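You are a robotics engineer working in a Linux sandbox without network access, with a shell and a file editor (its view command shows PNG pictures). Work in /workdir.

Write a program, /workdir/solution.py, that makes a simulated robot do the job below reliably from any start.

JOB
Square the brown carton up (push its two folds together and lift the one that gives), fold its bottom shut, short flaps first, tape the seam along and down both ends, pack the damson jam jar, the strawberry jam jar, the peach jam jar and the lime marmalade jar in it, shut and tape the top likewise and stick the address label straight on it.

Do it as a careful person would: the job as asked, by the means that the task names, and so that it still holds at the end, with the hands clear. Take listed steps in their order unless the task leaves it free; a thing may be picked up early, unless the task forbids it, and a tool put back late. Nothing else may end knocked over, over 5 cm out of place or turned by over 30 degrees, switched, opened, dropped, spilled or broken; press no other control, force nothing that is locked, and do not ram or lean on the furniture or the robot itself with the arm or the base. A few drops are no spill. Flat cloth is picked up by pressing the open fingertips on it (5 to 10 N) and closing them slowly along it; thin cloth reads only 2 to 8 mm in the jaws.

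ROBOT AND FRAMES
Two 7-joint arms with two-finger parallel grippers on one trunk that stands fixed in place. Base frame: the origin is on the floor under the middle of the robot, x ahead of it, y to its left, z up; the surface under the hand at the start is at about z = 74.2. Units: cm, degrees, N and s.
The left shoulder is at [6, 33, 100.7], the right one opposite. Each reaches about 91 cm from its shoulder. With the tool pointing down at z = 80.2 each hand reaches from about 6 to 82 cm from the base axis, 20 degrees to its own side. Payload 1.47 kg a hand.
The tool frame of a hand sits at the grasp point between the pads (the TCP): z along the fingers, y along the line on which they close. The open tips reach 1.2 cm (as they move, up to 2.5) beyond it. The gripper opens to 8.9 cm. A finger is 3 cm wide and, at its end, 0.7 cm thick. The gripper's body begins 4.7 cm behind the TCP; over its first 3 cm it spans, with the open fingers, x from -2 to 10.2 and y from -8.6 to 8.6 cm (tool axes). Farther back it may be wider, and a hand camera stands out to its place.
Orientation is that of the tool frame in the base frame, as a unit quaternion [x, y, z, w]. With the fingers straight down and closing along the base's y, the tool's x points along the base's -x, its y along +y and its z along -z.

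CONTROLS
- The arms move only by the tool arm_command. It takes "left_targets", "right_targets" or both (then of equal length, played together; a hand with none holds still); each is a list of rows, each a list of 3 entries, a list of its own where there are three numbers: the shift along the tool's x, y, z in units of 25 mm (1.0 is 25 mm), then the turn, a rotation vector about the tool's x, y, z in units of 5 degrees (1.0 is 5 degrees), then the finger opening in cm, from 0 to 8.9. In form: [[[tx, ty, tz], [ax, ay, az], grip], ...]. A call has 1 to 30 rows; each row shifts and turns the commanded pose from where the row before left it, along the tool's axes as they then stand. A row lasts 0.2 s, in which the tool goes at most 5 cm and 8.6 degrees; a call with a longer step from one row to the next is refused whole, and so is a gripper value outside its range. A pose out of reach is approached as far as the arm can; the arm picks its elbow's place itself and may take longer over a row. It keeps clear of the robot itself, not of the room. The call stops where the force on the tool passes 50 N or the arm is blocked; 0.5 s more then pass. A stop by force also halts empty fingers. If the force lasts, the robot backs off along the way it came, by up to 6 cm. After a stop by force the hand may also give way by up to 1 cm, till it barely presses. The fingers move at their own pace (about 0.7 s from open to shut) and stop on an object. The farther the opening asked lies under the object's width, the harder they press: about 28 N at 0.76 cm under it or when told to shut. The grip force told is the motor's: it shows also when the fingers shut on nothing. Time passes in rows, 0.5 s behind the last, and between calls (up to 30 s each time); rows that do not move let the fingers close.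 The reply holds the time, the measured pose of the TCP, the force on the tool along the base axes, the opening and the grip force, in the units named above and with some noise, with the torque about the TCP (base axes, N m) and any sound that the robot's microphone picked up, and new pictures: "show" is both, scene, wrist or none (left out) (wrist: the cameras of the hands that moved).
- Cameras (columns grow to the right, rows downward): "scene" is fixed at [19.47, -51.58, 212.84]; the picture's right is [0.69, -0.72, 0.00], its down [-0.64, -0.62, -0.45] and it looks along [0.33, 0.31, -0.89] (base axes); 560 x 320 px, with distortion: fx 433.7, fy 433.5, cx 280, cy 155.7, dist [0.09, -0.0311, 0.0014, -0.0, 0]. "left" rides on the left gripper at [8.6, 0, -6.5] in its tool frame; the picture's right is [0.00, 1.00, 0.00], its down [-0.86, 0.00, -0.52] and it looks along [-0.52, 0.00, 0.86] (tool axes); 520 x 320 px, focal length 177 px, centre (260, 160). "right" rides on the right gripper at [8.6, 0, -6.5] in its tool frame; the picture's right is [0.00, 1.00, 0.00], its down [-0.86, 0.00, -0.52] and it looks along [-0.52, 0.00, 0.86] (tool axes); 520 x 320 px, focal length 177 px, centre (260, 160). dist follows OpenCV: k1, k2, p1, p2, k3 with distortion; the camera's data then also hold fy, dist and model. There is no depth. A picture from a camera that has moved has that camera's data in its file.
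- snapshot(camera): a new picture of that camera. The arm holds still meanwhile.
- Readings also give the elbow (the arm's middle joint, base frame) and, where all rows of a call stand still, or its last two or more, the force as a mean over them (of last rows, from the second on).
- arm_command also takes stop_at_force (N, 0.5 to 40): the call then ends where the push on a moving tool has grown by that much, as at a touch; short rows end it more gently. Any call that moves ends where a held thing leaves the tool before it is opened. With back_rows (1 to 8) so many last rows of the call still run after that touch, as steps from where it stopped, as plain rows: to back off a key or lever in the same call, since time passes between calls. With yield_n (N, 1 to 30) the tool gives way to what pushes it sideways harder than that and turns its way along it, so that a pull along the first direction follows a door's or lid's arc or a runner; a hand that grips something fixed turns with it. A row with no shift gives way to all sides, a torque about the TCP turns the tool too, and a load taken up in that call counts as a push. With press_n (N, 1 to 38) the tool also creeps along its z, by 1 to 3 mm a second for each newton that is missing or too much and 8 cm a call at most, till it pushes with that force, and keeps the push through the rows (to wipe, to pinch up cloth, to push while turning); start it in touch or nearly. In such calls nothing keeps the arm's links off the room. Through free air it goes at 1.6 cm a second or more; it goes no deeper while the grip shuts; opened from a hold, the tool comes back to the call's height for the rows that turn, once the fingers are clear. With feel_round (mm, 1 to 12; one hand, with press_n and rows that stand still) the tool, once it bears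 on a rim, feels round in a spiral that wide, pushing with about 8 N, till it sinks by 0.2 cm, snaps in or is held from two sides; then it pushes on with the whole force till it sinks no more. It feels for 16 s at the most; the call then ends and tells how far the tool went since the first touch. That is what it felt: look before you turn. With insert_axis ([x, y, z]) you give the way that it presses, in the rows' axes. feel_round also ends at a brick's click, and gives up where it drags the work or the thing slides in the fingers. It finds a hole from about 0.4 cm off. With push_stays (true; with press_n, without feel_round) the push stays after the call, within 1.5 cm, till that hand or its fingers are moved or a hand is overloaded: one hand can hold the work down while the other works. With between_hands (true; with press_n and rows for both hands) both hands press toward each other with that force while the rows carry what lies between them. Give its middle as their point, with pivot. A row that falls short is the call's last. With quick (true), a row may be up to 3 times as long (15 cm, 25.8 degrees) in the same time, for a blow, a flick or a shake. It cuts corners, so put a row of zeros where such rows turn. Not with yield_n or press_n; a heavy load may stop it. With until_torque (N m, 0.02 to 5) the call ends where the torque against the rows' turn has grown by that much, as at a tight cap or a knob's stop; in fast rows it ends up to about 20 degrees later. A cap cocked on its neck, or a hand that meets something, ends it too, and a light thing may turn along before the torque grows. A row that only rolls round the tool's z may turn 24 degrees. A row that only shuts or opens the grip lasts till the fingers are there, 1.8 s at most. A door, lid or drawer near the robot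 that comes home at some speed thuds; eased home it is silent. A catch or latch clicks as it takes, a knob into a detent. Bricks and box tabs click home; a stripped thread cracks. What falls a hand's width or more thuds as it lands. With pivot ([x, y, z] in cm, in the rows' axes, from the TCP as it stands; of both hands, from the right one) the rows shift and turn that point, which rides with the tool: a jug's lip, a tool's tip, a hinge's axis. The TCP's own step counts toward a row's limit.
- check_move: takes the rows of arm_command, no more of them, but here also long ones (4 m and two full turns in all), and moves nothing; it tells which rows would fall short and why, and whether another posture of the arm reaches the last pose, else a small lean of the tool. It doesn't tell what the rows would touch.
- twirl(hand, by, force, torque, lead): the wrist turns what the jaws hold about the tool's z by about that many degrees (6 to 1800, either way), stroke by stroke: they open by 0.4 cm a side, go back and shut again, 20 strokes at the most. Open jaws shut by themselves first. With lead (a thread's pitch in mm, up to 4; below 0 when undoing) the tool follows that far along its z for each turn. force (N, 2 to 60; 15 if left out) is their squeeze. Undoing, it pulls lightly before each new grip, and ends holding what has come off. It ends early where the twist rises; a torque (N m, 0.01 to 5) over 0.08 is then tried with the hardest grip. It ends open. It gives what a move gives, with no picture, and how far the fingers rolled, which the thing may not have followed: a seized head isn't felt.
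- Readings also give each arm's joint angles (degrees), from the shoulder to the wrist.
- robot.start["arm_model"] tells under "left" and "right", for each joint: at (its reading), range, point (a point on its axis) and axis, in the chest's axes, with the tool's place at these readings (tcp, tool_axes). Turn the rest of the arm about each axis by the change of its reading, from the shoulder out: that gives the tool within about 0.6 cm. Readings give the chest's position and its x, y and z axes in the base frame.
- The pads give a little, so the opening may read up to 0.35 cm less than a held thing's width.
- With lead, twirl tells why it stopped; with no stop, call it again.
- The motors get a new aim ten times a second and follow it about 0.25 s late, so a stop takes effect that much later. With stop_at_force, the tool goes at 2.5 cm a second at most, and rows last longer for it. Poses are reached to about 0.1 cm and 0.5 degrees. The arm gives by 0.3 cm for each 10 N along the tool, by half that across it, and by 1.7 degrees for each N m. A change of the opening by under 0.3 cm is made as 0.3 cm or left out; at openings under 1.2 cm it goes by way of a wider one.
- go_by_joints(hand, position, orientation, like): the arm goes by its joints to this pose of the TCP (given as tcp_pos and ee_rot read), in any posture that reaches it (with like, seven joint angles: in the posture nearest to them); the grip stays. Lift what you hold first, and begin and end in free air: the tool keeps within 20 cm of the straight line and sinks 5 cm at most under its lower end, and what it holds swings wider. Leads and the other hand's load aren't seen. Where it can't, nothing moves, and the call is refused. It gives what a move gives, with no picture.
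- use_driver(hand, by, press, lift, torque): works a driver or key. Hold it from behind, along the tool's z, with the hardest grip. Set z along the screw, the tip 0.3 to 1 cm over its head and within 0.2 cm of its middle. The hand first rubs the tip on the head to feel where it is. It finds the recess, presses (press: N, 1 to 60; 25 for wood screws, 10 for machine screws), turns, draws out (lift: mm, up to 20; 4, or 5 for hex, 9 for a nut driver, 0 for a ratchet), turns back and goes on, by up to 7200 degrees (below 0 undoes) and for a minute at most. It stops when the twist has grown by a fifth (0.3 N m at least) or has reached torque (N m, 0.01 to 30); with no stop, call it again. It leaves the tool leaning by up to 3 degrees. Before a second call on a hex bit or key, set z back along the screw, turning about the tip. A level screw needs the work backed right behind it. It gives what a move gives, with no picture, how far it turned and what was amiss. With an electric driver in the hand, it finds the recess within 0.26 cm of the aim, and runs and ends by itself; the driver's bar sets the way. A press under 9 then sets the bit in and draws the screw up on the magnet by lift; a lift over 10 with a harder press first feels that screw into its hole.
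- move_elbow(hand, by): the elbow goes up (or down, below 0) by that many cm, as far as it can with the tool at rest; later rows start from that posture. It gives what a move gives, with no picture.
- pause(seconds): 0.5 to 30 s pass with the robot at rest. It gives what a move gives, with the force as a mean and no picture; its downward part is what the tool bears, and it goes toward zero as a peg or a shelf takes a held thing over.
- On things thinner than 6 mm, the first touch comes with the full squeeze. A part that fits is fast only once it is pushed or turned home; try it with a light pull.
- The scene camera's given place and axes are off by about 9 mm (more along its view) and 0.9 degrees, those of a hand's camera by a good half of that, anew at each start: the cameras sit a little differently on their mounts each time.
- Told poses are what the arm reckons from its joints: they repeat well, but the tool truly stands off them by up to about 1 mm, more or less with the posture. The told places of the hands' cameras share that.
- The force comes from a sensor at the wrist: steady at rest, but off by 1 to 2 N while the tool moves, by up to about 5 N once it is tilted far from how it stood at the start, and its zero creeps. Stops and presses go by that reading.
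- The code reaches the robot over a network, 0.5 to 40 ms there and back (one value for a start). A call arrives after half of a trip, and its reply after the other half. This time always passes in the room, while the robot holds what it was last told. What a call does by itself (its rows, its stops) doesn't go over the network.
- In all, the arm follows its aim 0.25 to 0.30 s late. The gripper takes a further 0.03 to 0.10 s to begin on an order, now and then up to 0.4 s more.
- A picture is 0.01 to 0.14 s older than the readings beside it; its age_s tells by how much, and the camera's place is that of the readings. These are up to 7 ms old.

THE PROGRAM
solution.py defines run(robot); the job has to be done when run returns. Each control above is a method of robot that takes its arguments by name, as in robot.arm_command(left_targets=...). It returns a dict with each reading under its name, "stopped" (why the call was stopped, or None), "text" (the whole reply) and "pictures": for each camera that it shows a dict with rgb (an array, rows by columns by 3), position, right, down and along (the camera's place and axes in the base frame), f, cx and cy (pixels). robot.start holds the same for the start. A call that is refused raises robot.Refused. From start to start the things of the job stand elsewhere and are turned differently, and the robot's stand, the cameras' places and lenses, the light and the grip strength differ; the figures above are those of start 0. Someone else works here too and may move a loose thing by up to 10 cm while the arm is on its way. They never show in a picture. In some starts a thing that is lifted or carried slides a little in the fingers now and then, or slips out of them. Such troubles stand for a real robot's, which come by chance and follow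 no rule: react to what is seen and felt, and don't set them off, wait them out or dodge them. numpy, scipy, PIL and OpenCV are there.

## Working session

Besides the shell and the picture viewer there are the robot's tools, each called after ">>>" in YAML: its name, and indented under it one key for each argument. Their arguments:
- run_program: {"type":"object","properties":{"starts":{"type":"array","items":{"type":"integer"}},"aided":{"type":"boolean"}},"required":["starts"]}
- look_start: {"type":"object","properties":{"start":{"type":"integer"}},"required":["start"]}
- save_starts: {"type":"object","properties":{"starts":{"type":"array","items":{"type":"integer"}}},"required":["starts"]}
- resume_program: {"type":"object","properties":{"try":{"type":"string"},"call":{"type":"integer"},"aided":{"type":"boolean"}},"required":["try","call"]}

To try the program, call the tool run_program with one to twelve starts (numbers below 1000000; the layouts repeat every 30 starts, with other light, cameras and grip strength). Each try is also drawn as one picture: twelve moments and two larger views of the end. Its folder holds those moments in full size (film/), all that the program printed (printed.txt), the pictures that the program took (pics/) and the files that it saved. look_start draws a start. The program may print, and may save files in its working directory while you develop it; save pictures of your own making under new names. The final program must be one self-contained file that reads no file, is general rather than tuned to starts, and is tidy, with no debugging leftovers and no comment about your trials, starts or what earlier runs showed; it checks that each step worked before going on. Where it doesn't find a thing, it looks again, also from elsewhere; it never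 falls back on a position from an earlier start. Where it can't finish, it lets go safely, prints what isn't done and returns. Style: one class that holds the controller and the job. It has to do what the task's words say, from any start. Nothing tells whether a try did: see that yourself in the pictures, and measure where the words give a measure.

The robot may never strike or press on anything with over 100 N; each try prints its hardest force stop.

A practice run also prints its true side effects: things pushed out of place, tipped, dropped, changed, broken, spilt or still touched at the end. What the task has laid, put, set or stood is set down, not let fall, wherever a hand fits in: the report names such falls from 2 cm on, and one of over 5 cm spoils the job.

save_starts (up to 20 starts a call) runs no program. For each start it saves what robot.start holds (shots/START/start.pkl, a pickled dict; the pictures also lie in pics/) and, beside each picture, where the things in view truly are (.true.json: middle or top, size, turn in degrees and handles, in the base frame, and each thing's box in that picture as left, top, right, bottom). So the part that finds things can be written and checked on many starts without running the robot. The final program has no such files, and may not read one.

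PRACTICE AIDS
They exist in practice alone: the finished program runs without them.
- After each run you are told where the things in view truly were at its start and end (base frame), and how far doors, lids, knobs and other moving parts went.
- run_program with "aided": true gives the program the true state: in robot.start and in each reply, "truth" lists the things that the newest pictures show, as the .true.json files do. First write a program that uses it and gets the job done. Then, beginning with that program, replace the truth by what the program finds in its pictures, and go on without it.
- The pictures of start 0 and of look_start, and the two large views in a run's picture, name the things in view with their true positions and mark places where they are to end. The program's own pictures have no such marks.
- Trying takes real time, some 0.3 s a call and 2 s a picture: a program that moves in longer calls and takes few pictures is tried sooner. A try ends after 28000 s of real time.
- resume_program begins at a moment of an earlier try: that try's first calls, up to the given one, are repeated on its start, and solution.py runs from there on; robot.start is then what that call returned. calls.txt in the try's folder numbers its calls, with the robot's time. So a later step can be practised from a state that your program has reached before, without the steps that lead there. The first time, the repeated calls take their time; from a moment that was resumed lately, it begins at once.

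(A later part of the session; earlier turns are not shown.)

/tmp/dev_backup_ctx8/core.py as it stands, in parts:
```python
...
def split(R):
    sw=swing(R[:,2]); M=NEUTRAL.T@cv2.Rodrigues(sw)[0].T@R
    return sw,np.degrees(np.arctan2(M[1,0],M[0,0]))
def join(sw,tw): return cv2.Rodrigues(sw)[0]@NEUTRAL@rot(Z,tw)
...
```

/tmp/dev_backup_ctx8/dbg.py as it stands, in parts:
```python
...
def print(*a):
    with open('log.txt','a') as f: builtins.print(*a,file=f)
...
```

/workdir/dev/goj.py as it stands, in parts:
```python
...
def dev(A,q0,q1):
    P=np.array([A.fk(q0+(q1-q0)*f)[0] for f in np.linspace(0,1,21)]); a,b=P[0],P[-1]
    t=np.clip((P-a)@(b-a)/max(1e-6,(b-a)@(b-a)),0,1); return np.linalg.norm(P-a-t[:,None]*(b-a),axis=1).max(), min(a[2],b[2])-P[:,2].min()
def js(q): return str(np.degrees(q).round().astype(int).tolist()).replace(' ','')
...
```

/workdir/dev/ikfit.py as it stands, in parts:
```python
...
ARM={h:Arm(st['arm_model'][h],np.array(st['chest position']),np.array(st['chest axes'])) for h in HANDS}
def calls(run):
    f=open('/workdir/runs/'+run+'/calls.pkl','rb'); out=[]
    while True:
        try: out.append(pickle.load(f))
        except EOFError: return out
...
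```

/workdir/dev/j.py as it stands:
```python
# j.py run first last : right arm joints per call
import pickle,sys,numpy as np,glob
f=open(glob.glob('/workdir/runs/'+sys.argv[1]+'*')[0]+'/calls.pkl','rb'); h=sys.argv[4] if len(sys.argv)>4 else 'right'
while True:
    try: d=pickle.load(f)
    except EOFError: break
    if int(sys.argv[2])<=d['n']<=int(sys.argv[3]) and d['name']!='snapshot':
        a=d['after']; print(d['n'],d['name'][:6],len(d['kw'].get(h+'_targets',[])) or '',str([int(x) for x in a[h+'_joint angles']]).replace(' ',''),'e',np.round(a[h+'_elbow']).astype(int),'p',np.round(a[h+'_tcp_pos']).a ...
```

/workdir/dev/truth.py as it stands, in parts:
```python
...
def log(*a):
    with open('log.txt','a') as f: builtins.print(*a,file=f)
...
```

```bash
cd /workdir; cat dev/study10.py; echo ------; cat dev/study9.py | head -70; echo -----; cat dev/study6.py | head -70; echo ----; cat dev/goj.py; echo ---; cat dev/truth.py
```

```text
exec(open('/workdir/dev/study9.py').read().split("if __name__=='__main__':\n  for bear")[0])
if __name__=='__main__':
  sag(47)
  for stance in ('upright','on flaps'):
    b.set_carton(SH+57*heading(18),heading(18-54.5),stance)
    q0=nearest(b.holding_gun(*PASS[0]),[-5,15,15,90,35,45,100])
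    for p in (PASS[1],PASS[5],PASS[8],PASS[11],PASS[13],PASS[14],PASS[17]):
        pose=b.holding_gun(*p); print(stance,p)
        for like in ([-15,-10,30,130,50,30,90],[-15,-10,30,130,130,-30,10]):
            q=nearest(pose,like); M=manifold(pose,q,step=0.2,N=9)
            print('   ',' '.join('%d:%d/%d'%(swivel(m),np.degrees(m[4]),np.degrees(m[5])) for m in sorted(M,key=swivel)[::2]))
------
exec(open('/workdir/dev/study6.py').read().split("if __name__=='__main__':\n    sag(45)")[0])
def swivel(q):
    P=A.fk(q)[2]; w=unit(P[5]-SH); e=P[3]-SH; e-=w*(e@w); up=unit(Z-w*(Z@w)); return np.degrees(np.arctan2(e@np.cross(up,w),e@up))
if __name__=='__main__':
  for bear in (8,20):
   for g in (44,49):
    sag(g)
    for rel in (-62,-57,-52):
        b.set_carton(SH+57*heading(bear),heading(bear+rel),'upright')
        q0=nearest(b.holding_gun(*PASS[0]),[-20+bear,15,15,90,35,45,100]); M=sorted(manifold(b.holding_gun(*PASS[0]),q0,step=0.12,N=8),key=swivel)
        out=[]
        for q in M[::2]:
            rec=[]; q2=along(q,[b.holding_gun(*p) for p in PASS[1:]],rec); m=metrics(rec)
            out.append('%3d:%s%d/%d/%d'%(swivel(q),'F' if q2[5]<0 else 'n',abs(np.degrees(q2[5])),m['lim'],m['beam']))
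        print(bear,g,rel,' '.join(out))
  for run in ('068_start46','068_start47','068_start48','068_start52','068_start53','067_start40'):
    C=calls(run); L=[l for l in open('/workdir/runs/'+run+'/log.txt') if 'gun in hand' in l]; n=int(L[-1].split()[0])
    q=np.radians([c for c in C if c['n']==n][0]['after']['right_joint angles']); print(run,js(q),'%.0f'%swivel(q),L[-1].strip())
-----
exec(open('/workdir/dev/study5.py').read().split("if __name__=='__main__':\n    sag")[0])
import json
MATS=pickle.load(open('/workdir/dev/mats.pkl','rb'))
def nearest(pose,like):
    q,e=A.ik(*pose[:2],np.radians(like),iters=200)
    for k in range(25):
        n=np.linalg.svd(jac(A,q))[2][-1]; q,e=A.ik(*pose[:2],q+0.5*n*(n@(np.radians(like)-q)))
    return q
def along(q,poses,rec):
    p,R=A.fk(q)[:2]; b.aim['right']=(p,R,0)
    for pose in b.path({'right':poses},3,6,1,True)['right'][1:]:
        q=follow(A,q,*pose[:2],1); rec.append((q,reach_left_over('right',pose)))
    return q
def metrics(rec):
    Q=np.degrees([r[0] for r in rec]); P_=np.array([A.fk(r[0])[2] for r in rec])
    lim=np.minimum(Q-np.degrees(A.lo),np.degrees(A.hi)-Q).min(0); lim[3]=99
    beyond=abs(P_[:,3]-[-18,0,100])-[8.5,9,60]
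    return dict(lim=lim.min(),J=lim.argmin()+1,J4=Q[:,3].max(),reach=min(r[1] for r in rec),wrist=np.linalg.norm(P_[:,4]-SH,axis=1).min(),beam=min(segd(P[3],P[4],SH,np.array([0,0,100.7])) for P in P_[::2]),mast=np.linalg.norm(np.maximum(beyond,0),axis=1).min(),low=P_[:,3,2].min())
def show(m): return 'lim %d(J%d) J4 %d reach %.0f wrist %.0f beam %.0f mast %.0f low %d'%tuple(m[k] for k in('lim','J','J4','reach','wrist','beam','mast','low'))
def js(q): return str(np.degrees(q).round().astype(int).tolist()).replace(' ','')
def layout(k):
    T={}
    for f in glob.glob(f'/workdir/shots/{k}/pics/*.true.json'): T.update({t['name']:t for t in json.load(open(f))['things']})
    b.mat=np.r_[MATS[k],MAT_TOP]; b.jars={n:np.array(T[n]['centre']) for n in JARS if n in T}; b.gun=np.array([b.mat[0]+1.5,b.mat[1]-33,GUN_HEIGHT]),6
if __name__=='__main__':
    sag(45)
    for k in (0,1,5,6,9,10,19,20,13):
        layout(k); place_,u=b.working_place(); b.set_carton(place_,turned(Z,3)@u,'on flaps')
        q=nearest(b.over_gun(),ELBOW_OUT); r0=[]; qg=along(q,[b.on_gun(8,0),b.on_gun(0,0)],r0); q=along(qg,[b.on_gun(5,0),b.over_gun()],r0)
        r1=[]; q1=along(q,[b.holding_gun(ROLLER_AT_WALL+8,12,35),b.holding_gun(*PASS[0])],r1)
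        r2=[]; q2=along(q1,[b.holding_gun(*p) for p in PASS[1:]],r2)
        r3=[]; q3=along(q2,[b.holding_gun(ROLLER_AT_WALL+8,12,35),b.over_gun(),b.on_gun(7,0),b.on_gun(0,0)],r3)
        print(k,b.mat[:2],'d %.0f'%np.linalg.norm((b.middle-SH)[:2]),'over',js(q),'gun',js(qg),show(metrics(r0)))
        print('    start',js(q1),show(metrics(r1))); print('    end',js(q2),show(metrics(r2))); print('    back',js(q3),show(metrics(r3)))
----
exec(open('/workdir/dev/ikfit.py').read().split("if __name__")[0])
def nearest(A,pose,like):
    q,e=A.ik(*pose[:2],np.radians(like),iters=200)
    for k in range(25):
        n=np.linalg.svd(jac(A,q))[2][-1]; q,e=A.ik(*pose[:2],q+0.5*n*(n@(np.radians(like)-q)))
    return q
def dev(A,q0,q1):
    P=np.array([A.fk(q0+(q1-q0)*f)[0] for f in np.linspace(0,1,21)]); a,b=P[0],P[-1]
    t=np.clip((P-a)@(b-a)/max(1e-6,(b-a)@(b-a)),0,1); return np.linalg.norm(P-a-t[:,None]*(b-a),axis=1).max(), min(a[2],b[2])-P[:,2].min()
def js(q): return str(np.degrees(q).round().astype(int).tolist()).replace(' ','')
if __name__=='__main__':
  rows=[]
  for R in sorted(glob.glob('/workdir/runs/06[78]*')):
    run=R.split('/')[-1]; C=calls(run); 
    for c in C:
        if c['name']=='go_by_joints':
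            h=c['kw']['hand']; A=ARM[h]; q0=np.radians(c['before'][h][0]); q1=np.radians(c['after'][h+'_joint angles'])
            d,s=dev(A,q0,q1); rows.append((d,s,run,c['n'],h,js(q0),js(q1),c['kw']['like']))
  rows.sort(key=lambda r:-r[0]); print(len(rows))
  for r in rows[:8]: print('%.0f %.1f'%r[:2],*r[2:])
  rows.sort(key=lambda r:-r[1])
  for r in rows[:8]: print('%.0f %.1f'%r[:2],*r[2:])
  A=ARM['right']
  for q0,q1 in (([39,-14,18,122,121,-38,30],[-15,3,20,105,38,25,88]),([12,-11,41,116,126,-34,24],[-15,3,20,105,38,25,88]),([-82,18,144,110,114,-52,20],[-15,3,20,105,38,25,88])):
    print(dev(A,np.radians(q0),np.radians(q1)))
---
import builtins, pickle
REFUSED_FREE=0
np.set_printoptions(precision=2,suppress=True,linewidth=200)
def log(*a):
    with open('log.txt','a') as f: builtins.print(*a,file=f)
def r1(v): return '['+','.join('%.1f'%x for x in v)+']'
class Dev(CartonPacker):
    ncall=0; verbose=True; shots=0
    def call(s,name,**kw):
        with open('states.pkl','ab') as f: pickle.dump((s.ncall,{k:v for k,v in s.__dict__.items() if k not in('robot','reading','overview','peek','heard')}),f)
        s.ncall+=1; before={h:(s.reading[h+'_joint angles'],s.aim[h]) for h in HANDS}; r=s.logged(name,kw)
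        with open('calls.pkl','ab') as f: pickle.dump(dict(n=s.ncall,name=name,kw=kw,before=before,after={k:v for k,v in r.items() if k not in('pictures','truth')}),f)
        if (r['stopped'] and 'as was asked' not in r['stopped']) or 'out of reach' in r['text']:
            log('  !!',s.ncall,(r['stopped'] or '')[:110],[l[:210] for l in r['text'].split('\n') if 'out of reach' in l],[[int(x) for x in s.reading[h+'_joint angles']] for h in HANDS])
            if s.strict and ('passed its limit' in (r['stopped'] or '') or 'blocked' in (r['stopped'] or '')): s.need(False,'hard stop')
        snd=[l for l in r['text'].split('\n') if 'ound' in l or 'heard' in l or 'microphone' in l]
        s.heard=s.heard+[l.replace('heard: ','') for l in snd]
        return r
    def logged(s,name,kw):
        try: return super().call(name,**kw)
        except Refusal as e: s.ncall-=REFUSED_FREE; log('  !!',s.ncall,name,e); raise
    def T(s):
        T=s.reading.get('truth',[]); T=T['things'] if isinstance(T,dict) else T
        return {t['name'].replace('brown carton ',''):t for t in T}
    def mark(s,tag,*values):
        if values: return log(s.ncall,tag,*[np.round(v,2) if v is not None and not isinstance(v,str) else v for v in values])
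        B=np.array([s.u,s.v,Z]); out=[s.ncall,tag]
        if tag.startswith('roll'):
            p,R=s.pose('right'); a,A,_=s.aim['right']; o=s.at(0,0,LID)
            return log(*out,'at',r1((B@(p+R@s.roller-o))[::2]),'aim',r1((B@(a+A@s.roller-o))[::2]),'F'+r1(B@s.force('right')),'LF'+r1(B@s.force('left')),*s.noises())
        for h in HANDS:
            out+=[h[0].upper()+r1(B@(s.tips(h)-s.middle)),'F'+r1(B@s.force(h)),'w%.1f'%s.opening(h),str([int(x) for x in s.reading[h+'_joint angles']]).replace(' ','')]
        if s.held==('right','tape gun') and s.roller is not None and s.opening('right')>1.5 and s.aim['right'][2]==0:
            p,R=s.pose('right'); out+=['roller'+r1(B@(p+R@s.roller-s.at(0,0,LID)))]
        if tag in('flat','lifted'): out+=['span %.2f'%np.linalg.norm(s.tips('left')-s.tips('right'))]
        log(*out,*s.noises())
        if s.verbose and tag in s.peek: s.state()
    heard=[]
    def noises(s): h,s.heard=s.heard,[]; return h
    peek=(); strict=True
    def state(s,cam='scene'):
        s.call('snapshot',camera=cam); T=s.T(); B=np.array([s.u,s.v,Z])
        nm=lambda n:''.join(w[:2] if w in('back','bottom') else w[0] for w in n.split() if w!='flap')
        log('     ',' '.join(f"{nm(n)}={t['now']}" for n,t in T.items() if 'now' in t),'|',*[nm(n)+r1(B@(np.array(t['centre'])-s.middle)) for n,t in T.items() if n.endswith(('wall','carton')) or ' jar' in n and np.linalg.norm(np.array(t['centre'])-s.middle)<12],T.get('inside',{}).get('yaw'))
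    def view(s,hand,picture=None):
        v=super().view(hand,picture)
        pickle.dump(dict(view={**v,'rgb':(v['rgb']*255).astype(np.uint8),'hsv':None},white=s.white[hand],truth=s.T(),hand=hand,pose=s.pose(hand),box=(s.middle,s.u,s.stance,s.leans),gun=s.gun,mat=s.mat),open('k%03d_%s.pkl'%(s.ncall,hand),'wb')); return v
    def fit_carton(s,view,stance,any_flaps):
        r=super().fit_carton(view,stance,any_flaps)
        if any_flaps: s.call('snapshot',camera='scene'); log('      flaps',' '.join(f"{n}={t['now']}" for n,t in s.T().items() if 'now' in t and 'flap' in n))
        T=s.T()
        if r[0]>GOOD_FIT and 'left wall' in T and 'right wall' in T and s.stance!='flat':
            l,q=np.array(T['left wall']['centre']),np.array(T['right wall']['centre']); log('      true',r1((l+q)/2),'%.1f'%((bearing(q-l)+180)%180-180),'wall',T['left wall'].get('now'))
        return r

def resumed(robot):
    import base64; b=Dev(robot); b.__dict__.update(pickle.loads(base64.b64decode(STATE))); return b
def guarded(b,job):
    try: job()
    except Trouble as e: log('GAVE UP',repr(e))
    b.state()
```

```bash
cd /workdir; ls runs | tail -20; for r in 073_start119 073_start123; do echo == $r; grep -nE "half way|anchored|down near wall|tilted|off wall| cut|gun level|gun down|DONE" runs/$r/log.txt | cut -c1-60; done
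```

```text
069_start52
070_start52
071_start39
071_start41
071_start46
071_start52
071_start54
071_start55
071_start56
071_start57
072_start119
072_start120
072_start133
072_start140
073_start119
073_start120
073_start121
073_start123
073_start125
073_start135
== 073_start119
14:24 DONE looking the table over L[-64.1,-18.0,36.0] F[0.0,
15:24 DONE finding the jars L[-64.1,-18.0,36.0] F[0.0,0.4,0.
36:62 DONE squaring the carton up L[-22.1,0.1,16.9] F[0.1,-0
46:82 DONE standing it bottom up L[-67.2,-15.7,23.7] F[0.2,0
74:138 gun level L[-4.9,-0.0,5.9] F[0.1,-0.1,15.8] w3.6 [38,
95:161 half way L[-4.9,-0.0,5.9] F[0.9,-0.3,15.6] w3.6 [38,3
97:173 anchored L[-0.0,6.0,5.5] F[-1.0,-1.1,20.2] w0.0 [58,4
114:189 down near wall L[-0.0,6.0,5.5] F[0.3,-0.1,20.1] w0.0
121:195 tilted L[0.1,6.0,5.5] F[3.2,-0.2,19.1] w0.0 [58,45,-
122:196 off wall L[0.1,6.0,5.5] F[2.1,0.0,19.6] w0.0 [58,45,
123:197 cut L[0.1,6.0,5.5] F[1.9,-0.0,19.7] w0.0 [58,45,-32,
125:206 gun down L[-56.8,29.6,23.7] F[-0.0,-0.1,0.3] w0.0 [-
132:222 DONE shutting and taping its bottom L[-55.9,29.6,25.
156:291 DONE turning it over L[-67.4,-15.3,30.4] F[-0.1,-0.4
168:316 DONE opening it wide L[-57.9,27.8,31.6] F[-0.0,-0.6,
180:330 DONE packing the damson jam jar L[-57.4,28.0,31.6] F
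192:344 DONE packing the strawberry jam jar L[-57.6,28.6,31.
209:373 DONE packing the peach jam jar L[-57.7,28.2,30.6] F[
221:387 DONE packing the lime marmalade jar L[-57.8,28.3,30.
249:443 gun level L[-4.9,0.1,5.6] F[-0.4,-0.2,17.7] w3.6 [73
269:465 half way L[-4.9,0.0,5.6] F[0.3,-0.3,17.2] w3.6 [73,4
270:475 anchored L[-0.0,5.9,5.3] F[-1.4,-1.0,20.5] w0.0 [35,
287:491 down near wall L[-0.1,5.9,5.3] F[1.3,-1.1,19.7] w0.0
294:497 tilted L[-0.0,5.9,5.3] F[2.1,-1.0,19.3] w0.0 [35,43,
295:498 off wall L[-0.0,5.9,5.3] F[1.1,-0.9,19.9] w0.0 [35,4
296:499 cut L[-0.1,5.9,5.3] F[1.1,-0.9,19.8] w0.0 [35,43,-1,
298:508 gun down L[-54.0,28.8,30.3] F[0.2,-0.5,-0.1] w0.0 [-
305:524 DONE shutting and taping its top L[-53.2,29.6,31.5] 
321:582 DONE sticking the label on L[-53.3,29.4,30.4] F[-0.2
== 073_start123
14:26 DONE looking the table over L[-58.8,-23.1,35.9] F[0.0,
15:26 DONE finding the jars L[-58.8,-23.1,35.9] F[0.0,0.0,-0
35:60 DONE squaring the carton up L[-22.1,0.0,16.7] F[-0.1,-
45:80 DONE standing it bottom up L[-61.0,-18.0,23.7] F[-0.3,
72:136 gun level L[-4.5,-0.2,5.9] F[-1.4,-1.1,17.6] w3.7 [48
92:158 half way L[-4.5,-0.2,5.9] F[-1.3,-1.1,17.6] w3.7 [48,
93:166 anchored L[-0.1,5.8,5.6] F[0.4,-1.9,20.1] w0.0 [0,75,
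111:183 down near wall L[-0.0,5.9,5.5] F[0.6,-0.6,20.2] w0.0
118:189 tilted L[0.1,5.9,5.6] F[5.5,-0.1,19.0] w0.0 [0,75,78
119:190 off wall L[0.1,5.9,5.6] F[4.1,-0.4,20.1] w0.0 [0,75,
120:191 cut L[0.1,5.9,5.6] F[4.2,-0.1,19.9] w0.0 [0,75,78,51
122:200 gun down L[-53.0,28.9,23.7] F[-0.7,-0.1,0.5] w0.0 [-
129:216 DONE shutting and taping its bottom L[-52.2,29.6,25.
153:277 DONE turning it over L[-60.8,-18.8,30.3] F[-0.1,-0.1
165:302 DONE opening it wide L[-54.4,27.3,31.5] F[0.0,0.0,0.
177:316 DONE packing the damson jam jar L[-54.0,27.2,31.5] F
189:330 DONE packing the strawberry jam jar L[-54.2,27.3,31.
206:359 DONE packing the peach jam jar L[-54.2,27.7,30.7] F[
218:373 DONE packing the lime marmalade jar L[-54.2,27.4,30.
243:423 gun level L[-4.8,-0.1,5.6] F[-0.4,0.3,17.6] w3.6 [71
263:445 half way L[-4.8,-0.2,5.6] F[0.4,0.3,17.5] w3.6 [71,4
264:455 anchored L[-0.1,5.9,5.3] F[-1.7,-0.1,20.9] w0.0 [32,
281:471 down near wall L[-0.0,5.9,5.3] F[-0.7,-0.1,20.6] w0.
287:475 tilted L[0.1,5.9,5.3] F[4.1,-0.2,18.6] w0.0 [32,44,0
288:476 off wall L[0.1,5.9,5.3] F[3.0,-0.1,19.6] w0.0 [32,44
289:477 cut L[0.1,5.9,5.3] F[3.0,-0.2,19.5] w0.0 [32,44,0,87
```

```bash
cd /workdir; python3 dev/j.py 073_start123 418 490 | awk 'NR<12 || NR%3==0 || NR>44' | cut -c1-140; echo; python3 dev/j.py 073_start119 488 510 | cut -c1-140
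```

```text
418 arm_co 6 [-47,18,17,123,75,21,-110] e [ 17 -42 127] p [ 57 -59  85] F [0 0 0] 
420 arm_co 1 [-47,23,18,122,82,19,-118] e [ 18 -44 126] p [ 57 -59  82] F [-1  0  0] 
421 arm_co 1 [-47,30,19,119,90,18,-129] e [ 20 -46 124] p [ 57 -59  77] F [0 0 0] 
422 arm_co 1 [-48,30,19,119,91,18,-129] e [ 20 -46 124] p [ 57 -59  77] F [0 0 0] 
423 arm_co 8 [-28,8,0,104,5,58,-31] e [ 14 -38 129] p [ 55 -59  99] F [ 0  0 -4] 
425 arm_co 30 [-13,7,12,103,46,33,88] e [ 15 -34 129] p [ 71 -29 111] F [ 0  0 -4] 
426 arm_co 3 [-15,19,10,89,44,49,98] e [ 20 -36 127] p [ 73 -31 108] F [ 0  0 -5] 
428 arm_co 9 [-19,21,15,101,52,38,86] e [ 21 -37 126] p [ 72 -30  98] F [ 0  0 -4] 
429 arm_co 4 [-19,20,16,103,53,37,86] e [ 20 -36 126] p [ 71 -30  98] F [ 0 -1 -4] 
430 arm_co 3 [-18,18,16,105,54,36,84] e [ 20 -36 127] p [ 71 -29  98] F [ 3 -3 -4] 
431 arm_co 2 [-18,18,16,106,54,35,84] e [ 20 -36 127] p [ 71 -29  98] F [ 3 -3 -4] 
432 arm_co 5 [-18,16,16,105,53,36,86] e [ 19 -36 127] p [ 71 -29  99] F [ 4 -3 -4] 
435 arm_co 4 [-18,14,15,101,49,42,92] e [ 18 -36 128] p [ 71 -29 104] F [ 2 -2 -3] 
438 arm_co 4 [-16,6,17,111,52,33,87] e [ 14 -34 129] p [ 68 -27 105] F [ 0  0 -4] 
441 arm_co 3 [-13,0,19,120,58,24,80] e [ 11 -32 130] p [ 65 -25 105] F [0 0 1] 
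444 arm_co 5 [-11,-6,21,127,61,21,81] e [  8 -32 130] p [ 62 -22 105] F [ 0 -1  3] 
447 arm_co  [-10,-8,22,130,62,20,83] e [  7 -31 130] p [ 60 -20 105] F [0 0 3] 
450 arm_co  [-10,-8,22,130,62,20,83] e [  7 -31 130] p [ 60 -20 105] F [0 0 3] 
453 arm_co  [-10,-8,22,130,62,20,82] e [  7 -31 130] p [ 60 -20 105] F [0 0 3] 
456 arm_co 11 [-5,-14,25,137,70,10,76] e [  4 -31 130] p [ 57 -17 104] F [ 0 -1  2] 
459 arm_co 9 [-26,-31,65,139,129,0,33] e [ -4 -23 127] p [ 48 -10 102] F [ 0 -1  3] 
462 arm_co 3 [-27,-44,77,140,138,-2,35] e [ -9 -20 122] p [ 44  -6 100] F [ 0  0 -1] 
465 arm_co 3 [-28,-50,82,140,142,-2,37] e [-11 -18 120] p [42 -5 99] F [ 0  0 -4] 
466 arm_co 3 [-28,-53,84,140,143,-2,37] e [-12 -17 119] p [42 -4 99] F [-2  1 -2] 
467 arm_co 3 [-28,-54,86,140,144,-2,38] e [-12 -17 118] p [42 -4 98] F [-3  2 -4] 
468 arm_co 2 [-29,-54,86,141,145,-1,38] e [-12 -17 118] p [42 -4 98] F [-5  3 -4] 
469 arm_co 5 [-30,-54,85,139,161,0,20] e [-11 -16 118] p [42 -4 96] F [-4  3 -4] 
470 arm_co 5 [-32,-54,86,140,170,0,11] e [-11 -16 118] p [42 -4 95] F [-5  4 -4] 
471 arm_co 5 [-33,-55,88,140,174,2,9] e [-11 -15 117] p [42 -4 93] F [-4  3 -4] 
472 arm_co 4 [-33,-55,89,140,174,2,9] e [-11 -15 117] p [42 -4 93] F [-5  3 -4] 
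473 arm_co 5 [-35,-48,87,141,166,5,15] e [ -9 -16 120] p [43 -5 93] F [-6  5 -4] 
474 arm_co 4 [-35,-44,84,142,158,5,20] e [ -8 -17 122] p [44 -6 94] F [-9  7 -2] 
475 arm_co 4 [-34,-39,81,141,153,5,22] e [ -6 -18 124] p [44 -6 94] F [-13   8   2] 
476 arm_co 7 [-31,-47,86,141,155,2,30] e [ -9 -17 121] p [42 -4 94] F [ 0  0 -4] 
477 arm_co 11 [8,-20,40,121,141,-28,11] e [ -1 -31 130] p [ 44  -6 113] F [ 0  0 -4] 
479 arm_co  [8,-20,40,121,141,-28,11] e [ -1 -31 130] p [ 44  -6 113] F [-1  0 -4] 
480 arm_co 6 [47,-36,-24,122,150,-33,-33] e [ -2 -45 127] p [ 47 -28 117] F [-1  0 -5] 
481 arm_co  [47,-36,-24,122,150,-33,-33] e [ -2 -45 127] p [ 47 -28 116] F [ 0  0 -4] 
482 go_by_  [47,-36,-24,122,150,-33,-33] e [ -2 -45 127] p [ 47 -28 116] F [ 0  0 -4] 
484 arm_co 3 [28,-27,-13,116,141,-19,-22] e [ -1 -38 129] p [ 54 -32 124] F [-1  0 -5] 
485 arm_co 3 [23,-19,-12,108,137,-10,-19] e [  2 -36 130] p [ 60 -32 129] F [-1  1 -5] 
486 arm_co 3 [59,-15,-43,100,124,-8,-13] e [  7 -38 130] p [ 65 -31 131] F [ 0  0 -4] 
487 arm_co 3 [114,-35,-70,85,104,-29,-19] e [ 17 -45 126] p [ 68 -26 132] F [-1  0 -4] 
488 arm_co 15 [145,-52,-82,58,112,-61,-35] e [ 28 -42 119] p [ 71 -25 116] F [ 0  1 -4] 
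489 arm_co 1 [130,-47,-82,79,113,-49,-23] e [ 24 -46 121] p [ 69 -28 114] F [-1  0 -4] 
490 arm_co 27 [124,-65,-87,54,108,-95,-175] e [ 25 -52 113] p [ 55 -58  99] F [ 0  0 -4] 

488 arm_co 2 [-22,-54,86,156,52,-4,134] e [-14 -19 118] p [41 -4 98] F [-2  3 -4] 
489 arm_co 5 [-24,-52,90,157,53,-7,135] e [-13 -19 119] p [41 -4 96] F [-2  3 -4] 
490 arm_co 5 [-27,-50,94,157,53,-11,136] e [-12 -18 119] p [41 -4 95] F [-2  3 -4] 
491 arm_co 5 [-30,-48,98,157,53,-14,138] e [-11 -17 119] p [41 -4 93] F [-2  3 -4] 
492 arm_co 4 [-34,-48,103,157,53,-17,140] e [-10 -16 119] p [41 -4 92] F [-1  2 -4] 
493 arm_co 6 [-33,-36,95,158,48,-19,136] e [ -6 -19 124] p [42 -5 93] F [-2  2 -4] 
494 arm_co 4 [-30,-30,88,158,46,-18,133] e [ -4 -21 126] p [43 -6 94] F [-3  3 -4] 
495 arm_co 4 [-26,-26,81,158,45,-18,130] e [ -3 -23 127] p [44 -6 95] F [-7  6  0] 
496 arm_co 3 [-21,-24,74,157,44,-16,128] e [ -2 -24 128] p [44 -7 95] F [-8  6  1] 
497 arm_co 3 [-15,-21,65,157,44,-14,126] e [ -1 -26 129] p [45 -7 96] F [-8  7  2] 
498 arm_co 8 [-24,-38,87,157,51,-11,135] e [ -8 -21 124] p [41 -4 94] F [ 1  0 -5] 
499 arm_co 11 [-16,-55,51,145,41,24,124] e [-14 -23 120] p [ 43  -7 113] F [ 0  0 -5] 
501 arm_co  [-16,-55,51,145,41,24,124] e [-14 -23 120] p [ 43  -7 113] F [ 0  0 -4] 
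502 arm_co 6 [-10,-52,12,149,37,29,92] e [-13 -28 123] p [ 46 -29 117] F [ 0  0 -4] 
503 arm_co  [-11,-52,13,149,37,29,92] e [-13 -28 123] p [ 46 -29 117] F [ 0  0 -4] 
504 go_by_  [-11,-52,13,149,37,29,92] e [-13 -28 123] p [ 46 -29 117] F [ 0  0 -4] 
505 go_by_  [-9,-2,12,114,30,18,96] e [ 10 -32 130] p [ 68 -29 114] F [ 0  0 -5] 
506 arm_co 27 [-26,11,-11,101,9,60,-42] e [ 15 -39 128] p [ 52 -65  99] F [ 0  0 -4] 
507 arm_co 6 [-43,26,4,118,85,26,-122] e [ 19 -45 124] p [ 54 -66  80] F [ 0  0 -4] 
508 arm_co 6 [-43,30,5,117,88,26,-126] e [ 20 -46 123] p [ 54 -65  77] F [ 0 -1  0] 
509 arm_co 1 [-43,30,4,117,88,25,-126] e [ 20 -46 123] p [ 54 -66  77] F [0 0 0] 
510 arm_co 7 [-26,10,-11,102,9,59,-42] e [ 15 -39 128] p [ 52 -66  99] F [1 0 0] 
```

```bash
cd /workdir; cat dev/study5.py | head -50; cat dev/ikfit.py | head -40
```

```text
exec(open('/workdir/dev/ikfit.py').read().split("if __name__")[0])
class Rb: start=st
b=CartonPacker(Rb); A=ARM['right']; SH=SHOULDER['right']
PASS=[(14.6,4,3),(11.6,-6,3),(11.6,0,3),(9.3,1.2,18),(6,1.2,18),(2.5,1.2,18),(0,1.2,24),(-2,1.2,29.6),(-4,1.2,35),(-6,1.2,41),(-8.8,1.2,48),(-11.6,0,54),(-11.6,-3.4,54),(-11.6,-6.8,54),(-11.6,-6.8,38),(-14.6,-6.8,42),(-14.6,4,42),(-11.6,12,42)]
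def sag(g): b.gun_axes=turned(Y,-g); b.roller=b.gun_axes@[19.4,3.3,0.1]
def segd(a,b_,c,d):
    s=np.linspace(0,1,15)[:,None]; P=a+(b_-a)*s; Q=c+(d-c)*s; return np.linalg.norm(P[:,None]-Q[None],axis=2).min()
def manifold(pose,q,step=0.12,N=120):
    q,e=A.ik(*pose[:2],q,iters=200)
    if e>0.01: return []
    out=[q]
    for sgn in (1,-1):
        qq=q.copy(); n0=None
        for k in range(N):
            n=np.linalg.svd(jac(A,qq))[2][-1]
            n=n*(sgn*np.sign(n[2]) if n0 is None else np.sign(n@n0)); n0=n
            qq,e=A.ik(*pose[:2],qq+step*n)
            if e>0.003 or (qq<=A.lo+0.02).any() or (qq>=A.hi-0.02).any(): break
            out.append(qq.copy())
    return out
def simulate(q,show=False,PASS=PASS):
    Q=[];P_=[]
    for s,h,t in PASS:
        pose=b.holding_gun(s,h,t); q=follow(A,q,*pose[:2],4); Q.append(np.degrees(q)); P_.append(A.fk(q)[2])
        if show: print('   ',(s,h,t),Q[-1].round(),P_[-1][3].round(),P_[-1][4].round())
    Q=np.array(Q); P_=np.array(P_)
    lim=np.minimum(Q-np.degrees(A.lo),np.degrees(A.hi)-Q).min(0)
    wrist=np.linalg.norm(P_[:,4]-SH,axis=1).min()
    beam=min(segd(P[3],P[4],SH,np.array([0,0,100.7])) for P in P_)
    beyond=abs(P_[:,3]-[-18,0,100])-[8.5,9,60]; mast=np.linalg.norm(np.maximum(beyond,0),axis=1).min()
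    return dict(lim=lim,wrist=wrist,beam=beam,mast=mast,J4=Q[:,3].max(),J4min=Q[:,3].min(),low=P_[:,3,2].min(),end=Q[13])
def fmt(r): return 'lim %d(J%d) J4 %d..%d wrist %.0f beam %.0f mast %.0f elow %.0f end %s'%(np.delete(r['lim'],3).min(),1+[0,1,2,4,5,6][np.delete(r['lim'],3).argmin()],r['J4min'],r['J4'],r['wrist'],r['beam'],r['mast'],r['low'],str(r['end'].round().astype(int).tolist()).replace(' ',''))
def place(d,rad,rel,state): b.set_carton(SH+d*heading(rad),heading(rad+rel),state)
if __name__=='__main__':
    sag(45); place(55,11,-51,'on flaps')
    for seed in ([-15,19,6,77,38,62,106],[-15,19,6,77,-142,-62,-74]):
        M=manifold(b.holding_gun(*PASS[0]),np.radians(seed)); M.sort(key=lambda q:q[2])
        for q in M[::3]: print(str(np.degrees(q).round().astype(int).tolist()).replace(' ',''),fmt(simulate(q)))
        print()
import glob,sys,pickle
exec(''.join(open(f).read() for f in sorted(glob.glob('/workdir/dev/p[0-9]_*.py')))); exec(open('/workdir/dev/kin.py').read())
np.set_printoptions(precision=1,suppress=True,linewidth=200)
st=pickle.load(open('/workdir/shots/2/start.pkl','rb'))
ARM={h:Arm(st['arm_model'][h],np.array(st['chest position']),np.array(st['chest axes'])) for h in HANDS}
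def calls(run):
    f=open('/workdir/runs/'+run+'/calls.pkl','rb'); out=[]
    while True:
        try: out.append(pickle.load(f))
        except EOFError: return out
def jac(A,q):
    p,R,P,X_=A.fk(q); return np.vstack([np.cross(X_,p-P).T/30,X_.T])
def follow(A,q,p1,R1,n,W=np.ones(7)):
    p0,R0=A.fk(q)[:2]; rv=cv2.Rodrigues(R1@R0.T)[0].ravel()
    for f in np.linspace(0,1,n+1)[1:]:
        p,R=p0+(p1-p0)*f,cv2.Rodrigues(rv*f)[0]@R0
        for it in range(3):
            pp,RR,P,X_=A.fk(q); e=np.r_[(p-pp)/30,cv2.Rodrigues(R@RR.T)[0].ravel()]; J=np.vstack([np.cross(X_,pp-P).T/30,X_.T])*W
            q=q+W*(J.T@np.linalg.solve(J@J.T+1e-6*np.eye(6),e))
    return q
if __name__=='__main__':
    run,a,b=sys.argv[1],int(sys.argv[2]),int(sys.argv[3]); h='right'; A=ARM[h]
    for c in calls(run):
        if a<=c['n']<=b and c['name']=='arm_command' and h+'_targets' in c['kw']:
            q0=np.radians(c['before'][h][0]); q1=np.radians(c['after'][h+'_joint angles']); p1,R1=A.fk(q1)[:2]
            q=follow(A,q0,p1,R1,10); n=np.linalg.svd(jac(A,q1))[2][-1]; n*=np.sign(n[2])
            print(c['n'],len(c['kw'][h+'_targets']),np.degrees(q1).round(),'move %.1f'%np.degrees(np.linalg.norm(q1-q0)),'null err %.1f'%np.degrees((q1-q)@n),(n*10).round(),'sv %.3f'%np.linalg.svd(jac(A,q1))[1][-1])
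```

```bash
cd /workdir; grep -h "go_by_joints" runs/0[67]*/log.txt | cut -c1-260 | sed -E 's/^ *!! [0-9]+ //' | sort | uniq -c | sort -rn | head; cat dev/kin.py; grep -l "move_elbow" runs/06*/calls.txt | tr '\n' ' '
```

```text
     95 go_by_joints the robot refused a move (it found no way there; nothing moved)
class Arm:
    def __init__(s,model,chest_p,chest_R):
        s.q0=np.radians(model['at']); s.lo,s.hi=np.radians(model['range']).T
        s.pt=np.array(model['point'])@chest_R+chest_p
        s.ax=np.array([unit(a) for a in model['axis']])@chest_R
        s.p=np.array(model['tcp'])@chest_R+chest_p; s.R=(np.array(model['tool_axes'])@chest_R).T
        u,_,vt=np.linalg.svd(s.R); s.R=u@vt
    def fk(s,q):
        R=np.eye(3); t=np.zeros(3); P=[];A=[]
        for i in range(7):
            P.append(R@s.pt[i]+t); A.append(R@s.ax[i])
            Q=cv2.Rodrigues(s.ax[i]*(q[i]-s.q0[i]))[0]
            t=t+R@(s.pt[i]-Q@s.pt[i]); R=R@Q
        return R@s.p+t,R@s.R,np.array(P),np.array(A)
    def ik(s,p,R,q,iters=60,center=0.0):
        q=np.array(q,float)
        for it in range(iters):
            pp,RR,P,A=s.fk(q)
            e=np.r_[(p-pp)/30,cv2.Rodrigues(R@RR.T)[0].ravel()]
            err=np.linalg.norm(e)
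            if err<5e-4 and it>0: break
            J=np.vstack([np.cross(A,pp-P).T/30,A.T])
            Ji=J.T@np.linalg.inv(J@J.T+2e-4*np.eye(6))
            dq=Ji@e
            if center and it==0: dq+=(np.eye(7)-Ji@J)@(center*(np.maximum(0,s.lo+0.45-q)-np.maximum(0,q-s.hi+0.45)))
            m=np.abs(dq).max(); q=np.clip(q+dq*min(1,0.1/max(m,1e-9)),s.lo,s.hi)
        return q,err
runs/060_start0/calls.txt runs/063_start66/calls.txt runs/063_start72/calls.txt runs/063_start80/calls.txt runs/065_start61/calls.txt runs/065_start66/calls.txt runs/065_start72/calls.txt runs/065_start73/calls.txt runs/065_start75/calls.txt runs/065_start79/calls.txt runs/065_start80/calls.txt runs/066_start62/calls.txt runs/066_start63/calls.txt runs/066_start64/calls.txt runs/066_start65/calls.txt runs/066_start67/calls.txt runs/066_start68/calls.txt runs/066_start72/calls.txt runs/066_start88/calls.txt 
```

```bash
cd /workdir; python3 dev/study10.py 2>&1 | cut -c1-220
```

```text
upright (11.6, -6, 3)
    -43:-17/28 -34:0/27 -26:14/28 -18:28/31 -11:38/34 -5:46/37 0:53/41 7:59/45 14:66/49 23:74/56
    -126:82/-82 -110:97/-75 -94:113/-69 -79:128/-64 -65:144/-61 -51:160/-60
upright (2.5, 1.2, 18)
    -5:31/14 -3:37/16 0:41/17 1:45/18 3:48/20 5:52/21 9:58/24 17:66/30 29:76/39 45:86/52
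    -88:88/-71 -72:99/-59 -57:112/-48 -45:127/-40 -36:142/-35 -28:157/-33 -21:172/-32
upright (-4, 1.2, 35)
    8:-18/-6 10:-1/-6 11:16/-6 12:33/-5 14:49/-4 18:65/-2 24:78/3 37:87/13 52:94/28 69:99/42
    -2:102/-23 0:106/-20 2:111/-18 4:119/-17 6:130/-15 8:143/-14 9:157/-14 10:172/-14
upright (-11.6, 0, 54)
    8:80/-46 15:82/-40 28:85/-28 43:86/-15 48:77/-11 49:61/-10 49:44/-10 50:27/-10 51:10/-10
    49:111/-9 49:103/-9 50:133/-10 51:96/-8 52:155/-10 53:93/-6
upright (-11.6, -6.8, 54)
    -41:57/-91 -28:62/-81 -17:64/-72 -10:66/-66 -4:67/-61 1:67/-57 6:68/-53 12:68/-47
    59:166/-3 60:152/-2 62:138/0 67:126/3 76:116/10
upright (-11.6, -6.8, 38)
    -47:63/-76 -31:66/-63 -15:67/-49 -4:66/-40 -1:65/-38 0:65/-37 0:65/-37 0:65/-37 0:65/-37 0:64/-36
    32:169/-3 34:155/-2 36:141/-1 41:128/2 50:118/9 63:112/21
upright (-11.6, 12, 42)
    19:-25/15 26:-9/14 33:7/14 40:23/15 48:40/19 59:55/26 72:68/36 87:78/49 103:87/63 119:94/77
    -2:115/-46 0:119/-44 3:122/-41 7:127/-39 12:135/-36 18:146/-33 24:160/-31
on flaps (11.6, -6, 3)
    -44:-16/37 -33:0/36 -24:14/37 -16:26/39 -9:34/41 -4:41/44 1:47/47 6:53/50 13:59/54 21:66/59
    
on flaps (2.5, 1.2, 18)
    -8:16/23 -4:23/24 -1:29/26 2:34/27 5:40/29 10:45/32 16:53/36 26:63/42 40:73/53 56:84/66
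    -89:94/-76 -73:107/-65 -58:121/-55 -46:136/-49 -35:151/-45 -26:165/-43
on flaps (-4, 1.2, 35)
    4:-18/6 8:-3/6 13:12/6 18:28/8 24:43/10 32:57/16 43:70/25 58:81/37 74:89/51 90:96/65
    -8:125/-32 -4:133/-30 -1:140/-28 0:147/-27 3:154/-26 6:163/-25
on flaps (-11.6, 0, 54)
    47:-2/0 50:14/0 53:32/1 57:49/3 64:66/9 77:79/20 92:87/34 108:94/49
    3:92/-50 10:96/-43 24:106/-31 34:121/-24 40:136/-20 44:152/-19 48:167/-18
on flaps (-11.6, -6.8, 54)
    7:80/-47 13:81/-42 24:83/-32 39:85/-19 47:77/-12 48:61/-11 49:44/-10 50:27/-10 51:10/-10
    50:118/-9 50:126/-9 51:103/-8 51:148/-10 52:163/-10 53:170/-10
on flaps (-11.6, -6.8, 38)
    24:-15/-6 26:2/-6 27:19/-6 29:37/-5 31:54/-4 35:70/0 45:83/8 61:91/22 77:96/37 94:101/52
    5:95/-29 9:98/-25 15:106/-20 20:119/-16 23:135/-14 25:150/-14 27:165/-13
on flaps (-11.6, 12, 42)
    14:-26/27 23:-12/24 32:3/24 41:18/25 51:34/29 63:49/36 77:62/46 92:73/58 109:82/71 125:91/85
    -4:124/-53 0:128/-51 2:132/-49 5:137/-47 9:143/-45 15:151/-43 22:164/-41
```

```bash
cd /workdir; cat > /tmp/g.py <<'E'
exec(open('/workdir/dev/goj.py').read().split("if __name__=='__main__':\n  rows")[0])
A=ARM['right']
for R in sorted(glob.glob('/workdir/runs/06[5-9]*')+glob.glob('/workdir/runs/07*')):
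    run=R.split('/')[-1]
    try: C=calls(run)
    except FileNotFoundError: continue
    ref=[int(l.split()[1]) for l in open(R+'/log.txt') if 'no way there' in l]
    N={c['n']:c for c in C}
    out=[]
    for n in range(1,max(N)+1):
        if n in ref:
            k=max(m for m in N if m<n); out.append('  REF %d %s p%s'%(n,js(np.radians(N[k]['after']['right_joint angles'])),np.round(N[k]['after']['right_tcp_pos']).astype(int)))
        elif n in N and N[n]['name']=='go_by_joints' and N[n]['kw']['hand']=='right' and 1.5<N[n]['after']['right_gripper_width']<2.8 and N[n]['after']['right_finger_force']>10:
            c=N[n]; q0=np.radians(c['before']['right'][0]); q1=np.radians(c['after']['right_joint angles'])
            out.append('  ok  %d %s -> %s dev %.0f %.1f'%(n,js(q0),js(q1),*dev(A,q0,q1)))
    if run in ('065_start61','065_start66','066_start62','066_start63','066_start64','071_start39','071_start41','071_start52','071_start54','071_start55','071_start56','071_start57','073_start120','073_start121','073_start125','073_start135'): print(run); print('\n'.join(out[:8]))
E
python3 /tmp/g.py | cut -c1-130
```

```text
065_start61
  ok  106 [-49,0,20,116,6,56,-31] -> [-9,-2,11,104,36,30,91] dev 4 0.0
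  ok  166 [-2,-50,34,142,26,25,128] -> [-3,-3,5,105,35,30,91] dev 5 0.0
  ok  167 [-3,-3,5,105,35,30,91] -> [-55,-1,26,116,6,56,-32] dev 4 0.0
  ok  355 [-57,-1,28,116,6,56,-32] -> [0,0,4,113,45,19,83] dev 3 0.0
  REF 413 [34,-16,21,122,127,-36,22] p[ 44  -7 113]
  REF 414 [34,-16,21,122,127,-36,22] p[ 44  -7 113]
  ok  415 [34,-16,21,122,127,-36,22] -> [25,-12,16,117,104,-20,41] dev 0 0.0
  ok  416 [25,-12,16,117,104,-20,41] -> [16,-8,11,112,82,-3,57] dev 1 0.0
065_start66
  ok  105 [-34,1,20,115,3,55,-16] -> [-3,-4,12,107,37,29,91] dev 3 0.0
  ok  165 [14,-46,28,142,6,24,144] -> [6,-4,4,106,33,29,94] dev 4 0.0
  ok  166 [6,-4,4,106,33,29,94] -> [-57,1,42,115,2,55,-16] dev 3 0.0
  ok  394 [-32,1,17,114,2,56,-16] -> [-9,-5,20,116,41,20,87] dev 3 0.0
  REF 451 [-68,20,147,126,107,-58,39] p[ 38  -2 113]
  ok  452 [-68,20,147,126,107,-58,39] -> [-34,10,74,114,72,-15,65] dev 3 1.0
  ok  453 [-34,10,74,114,72,-15,65] -> [-4,-4,15,116,38,20,90] dev 2 0.4
  ok  454 [-4,-4,15,116,38,20,90] -> [-58,1,43,115,2,55,-16] dev 3 0.0Traceback (most recent call last):
  File "/tmp/g.py", line 7, in <module>
    ref=[int(l.split()[1]) for l in open(R+'/log.txt') if 'no way there' in l]
         ~~~^^^^^^^^^^^^^^
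ValueError: invalid literal for int() with base 10: 'TROUBLE'
```

```bash
cd /workdir; sed -i "s/if 'no way there' in l\]/if 'no way there' in l and l.split()[0]=='!!']/" /tmp/g.py; python3 /tmp/g.py | cut -c1-130 | tail -n +19; grep -E "!!|TROUBLE" runs/065_start61/log.txt | cut -c1-150 | head -20
```

```text
  !! 142  ['right hand out of reach, approached as far as the arm can: row 1'] [[41, 35, -8, 92, 99, 33, -39], [-2, -44, 37, 160, -21, -4, 169]]
  !! 149  ['right hand out of reach, approached as far as the arm can: row 1'] [[41, 35, -8, 92, 99, 33, -39], [-5, -50, 51, 163, -7, -4, 167]]
  !! 155  ['right hand out of reach, approached as far as the arm can: row 1'] [[41, 35, -8, 92, 99, 33, -39], [-15, -42, 77, 165, 36, -18, 140]]
  !! 413 go_by_joints the robot refused a move (it found no way there; nothing moved)
  !! 414 go_by_joints the robot refused a move (it found no way there; nothing moved)Traceback (most recent call last):
  File "/tmp/g.py", line 12, in <module>
    k=max(m for m in N if m<n); out.append('  REF %d %s p%s'%(n,js(np.radians(N[k]['after']['right_joint angles'])),np.round(N[k]['after']['right_tcp_pos']).astype(int)))
                                                                              ~~~~~~~~~~~~~^^^^^^^^^^^^^^^^^^^^^^
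KeyError: 'right_joint angles'
```

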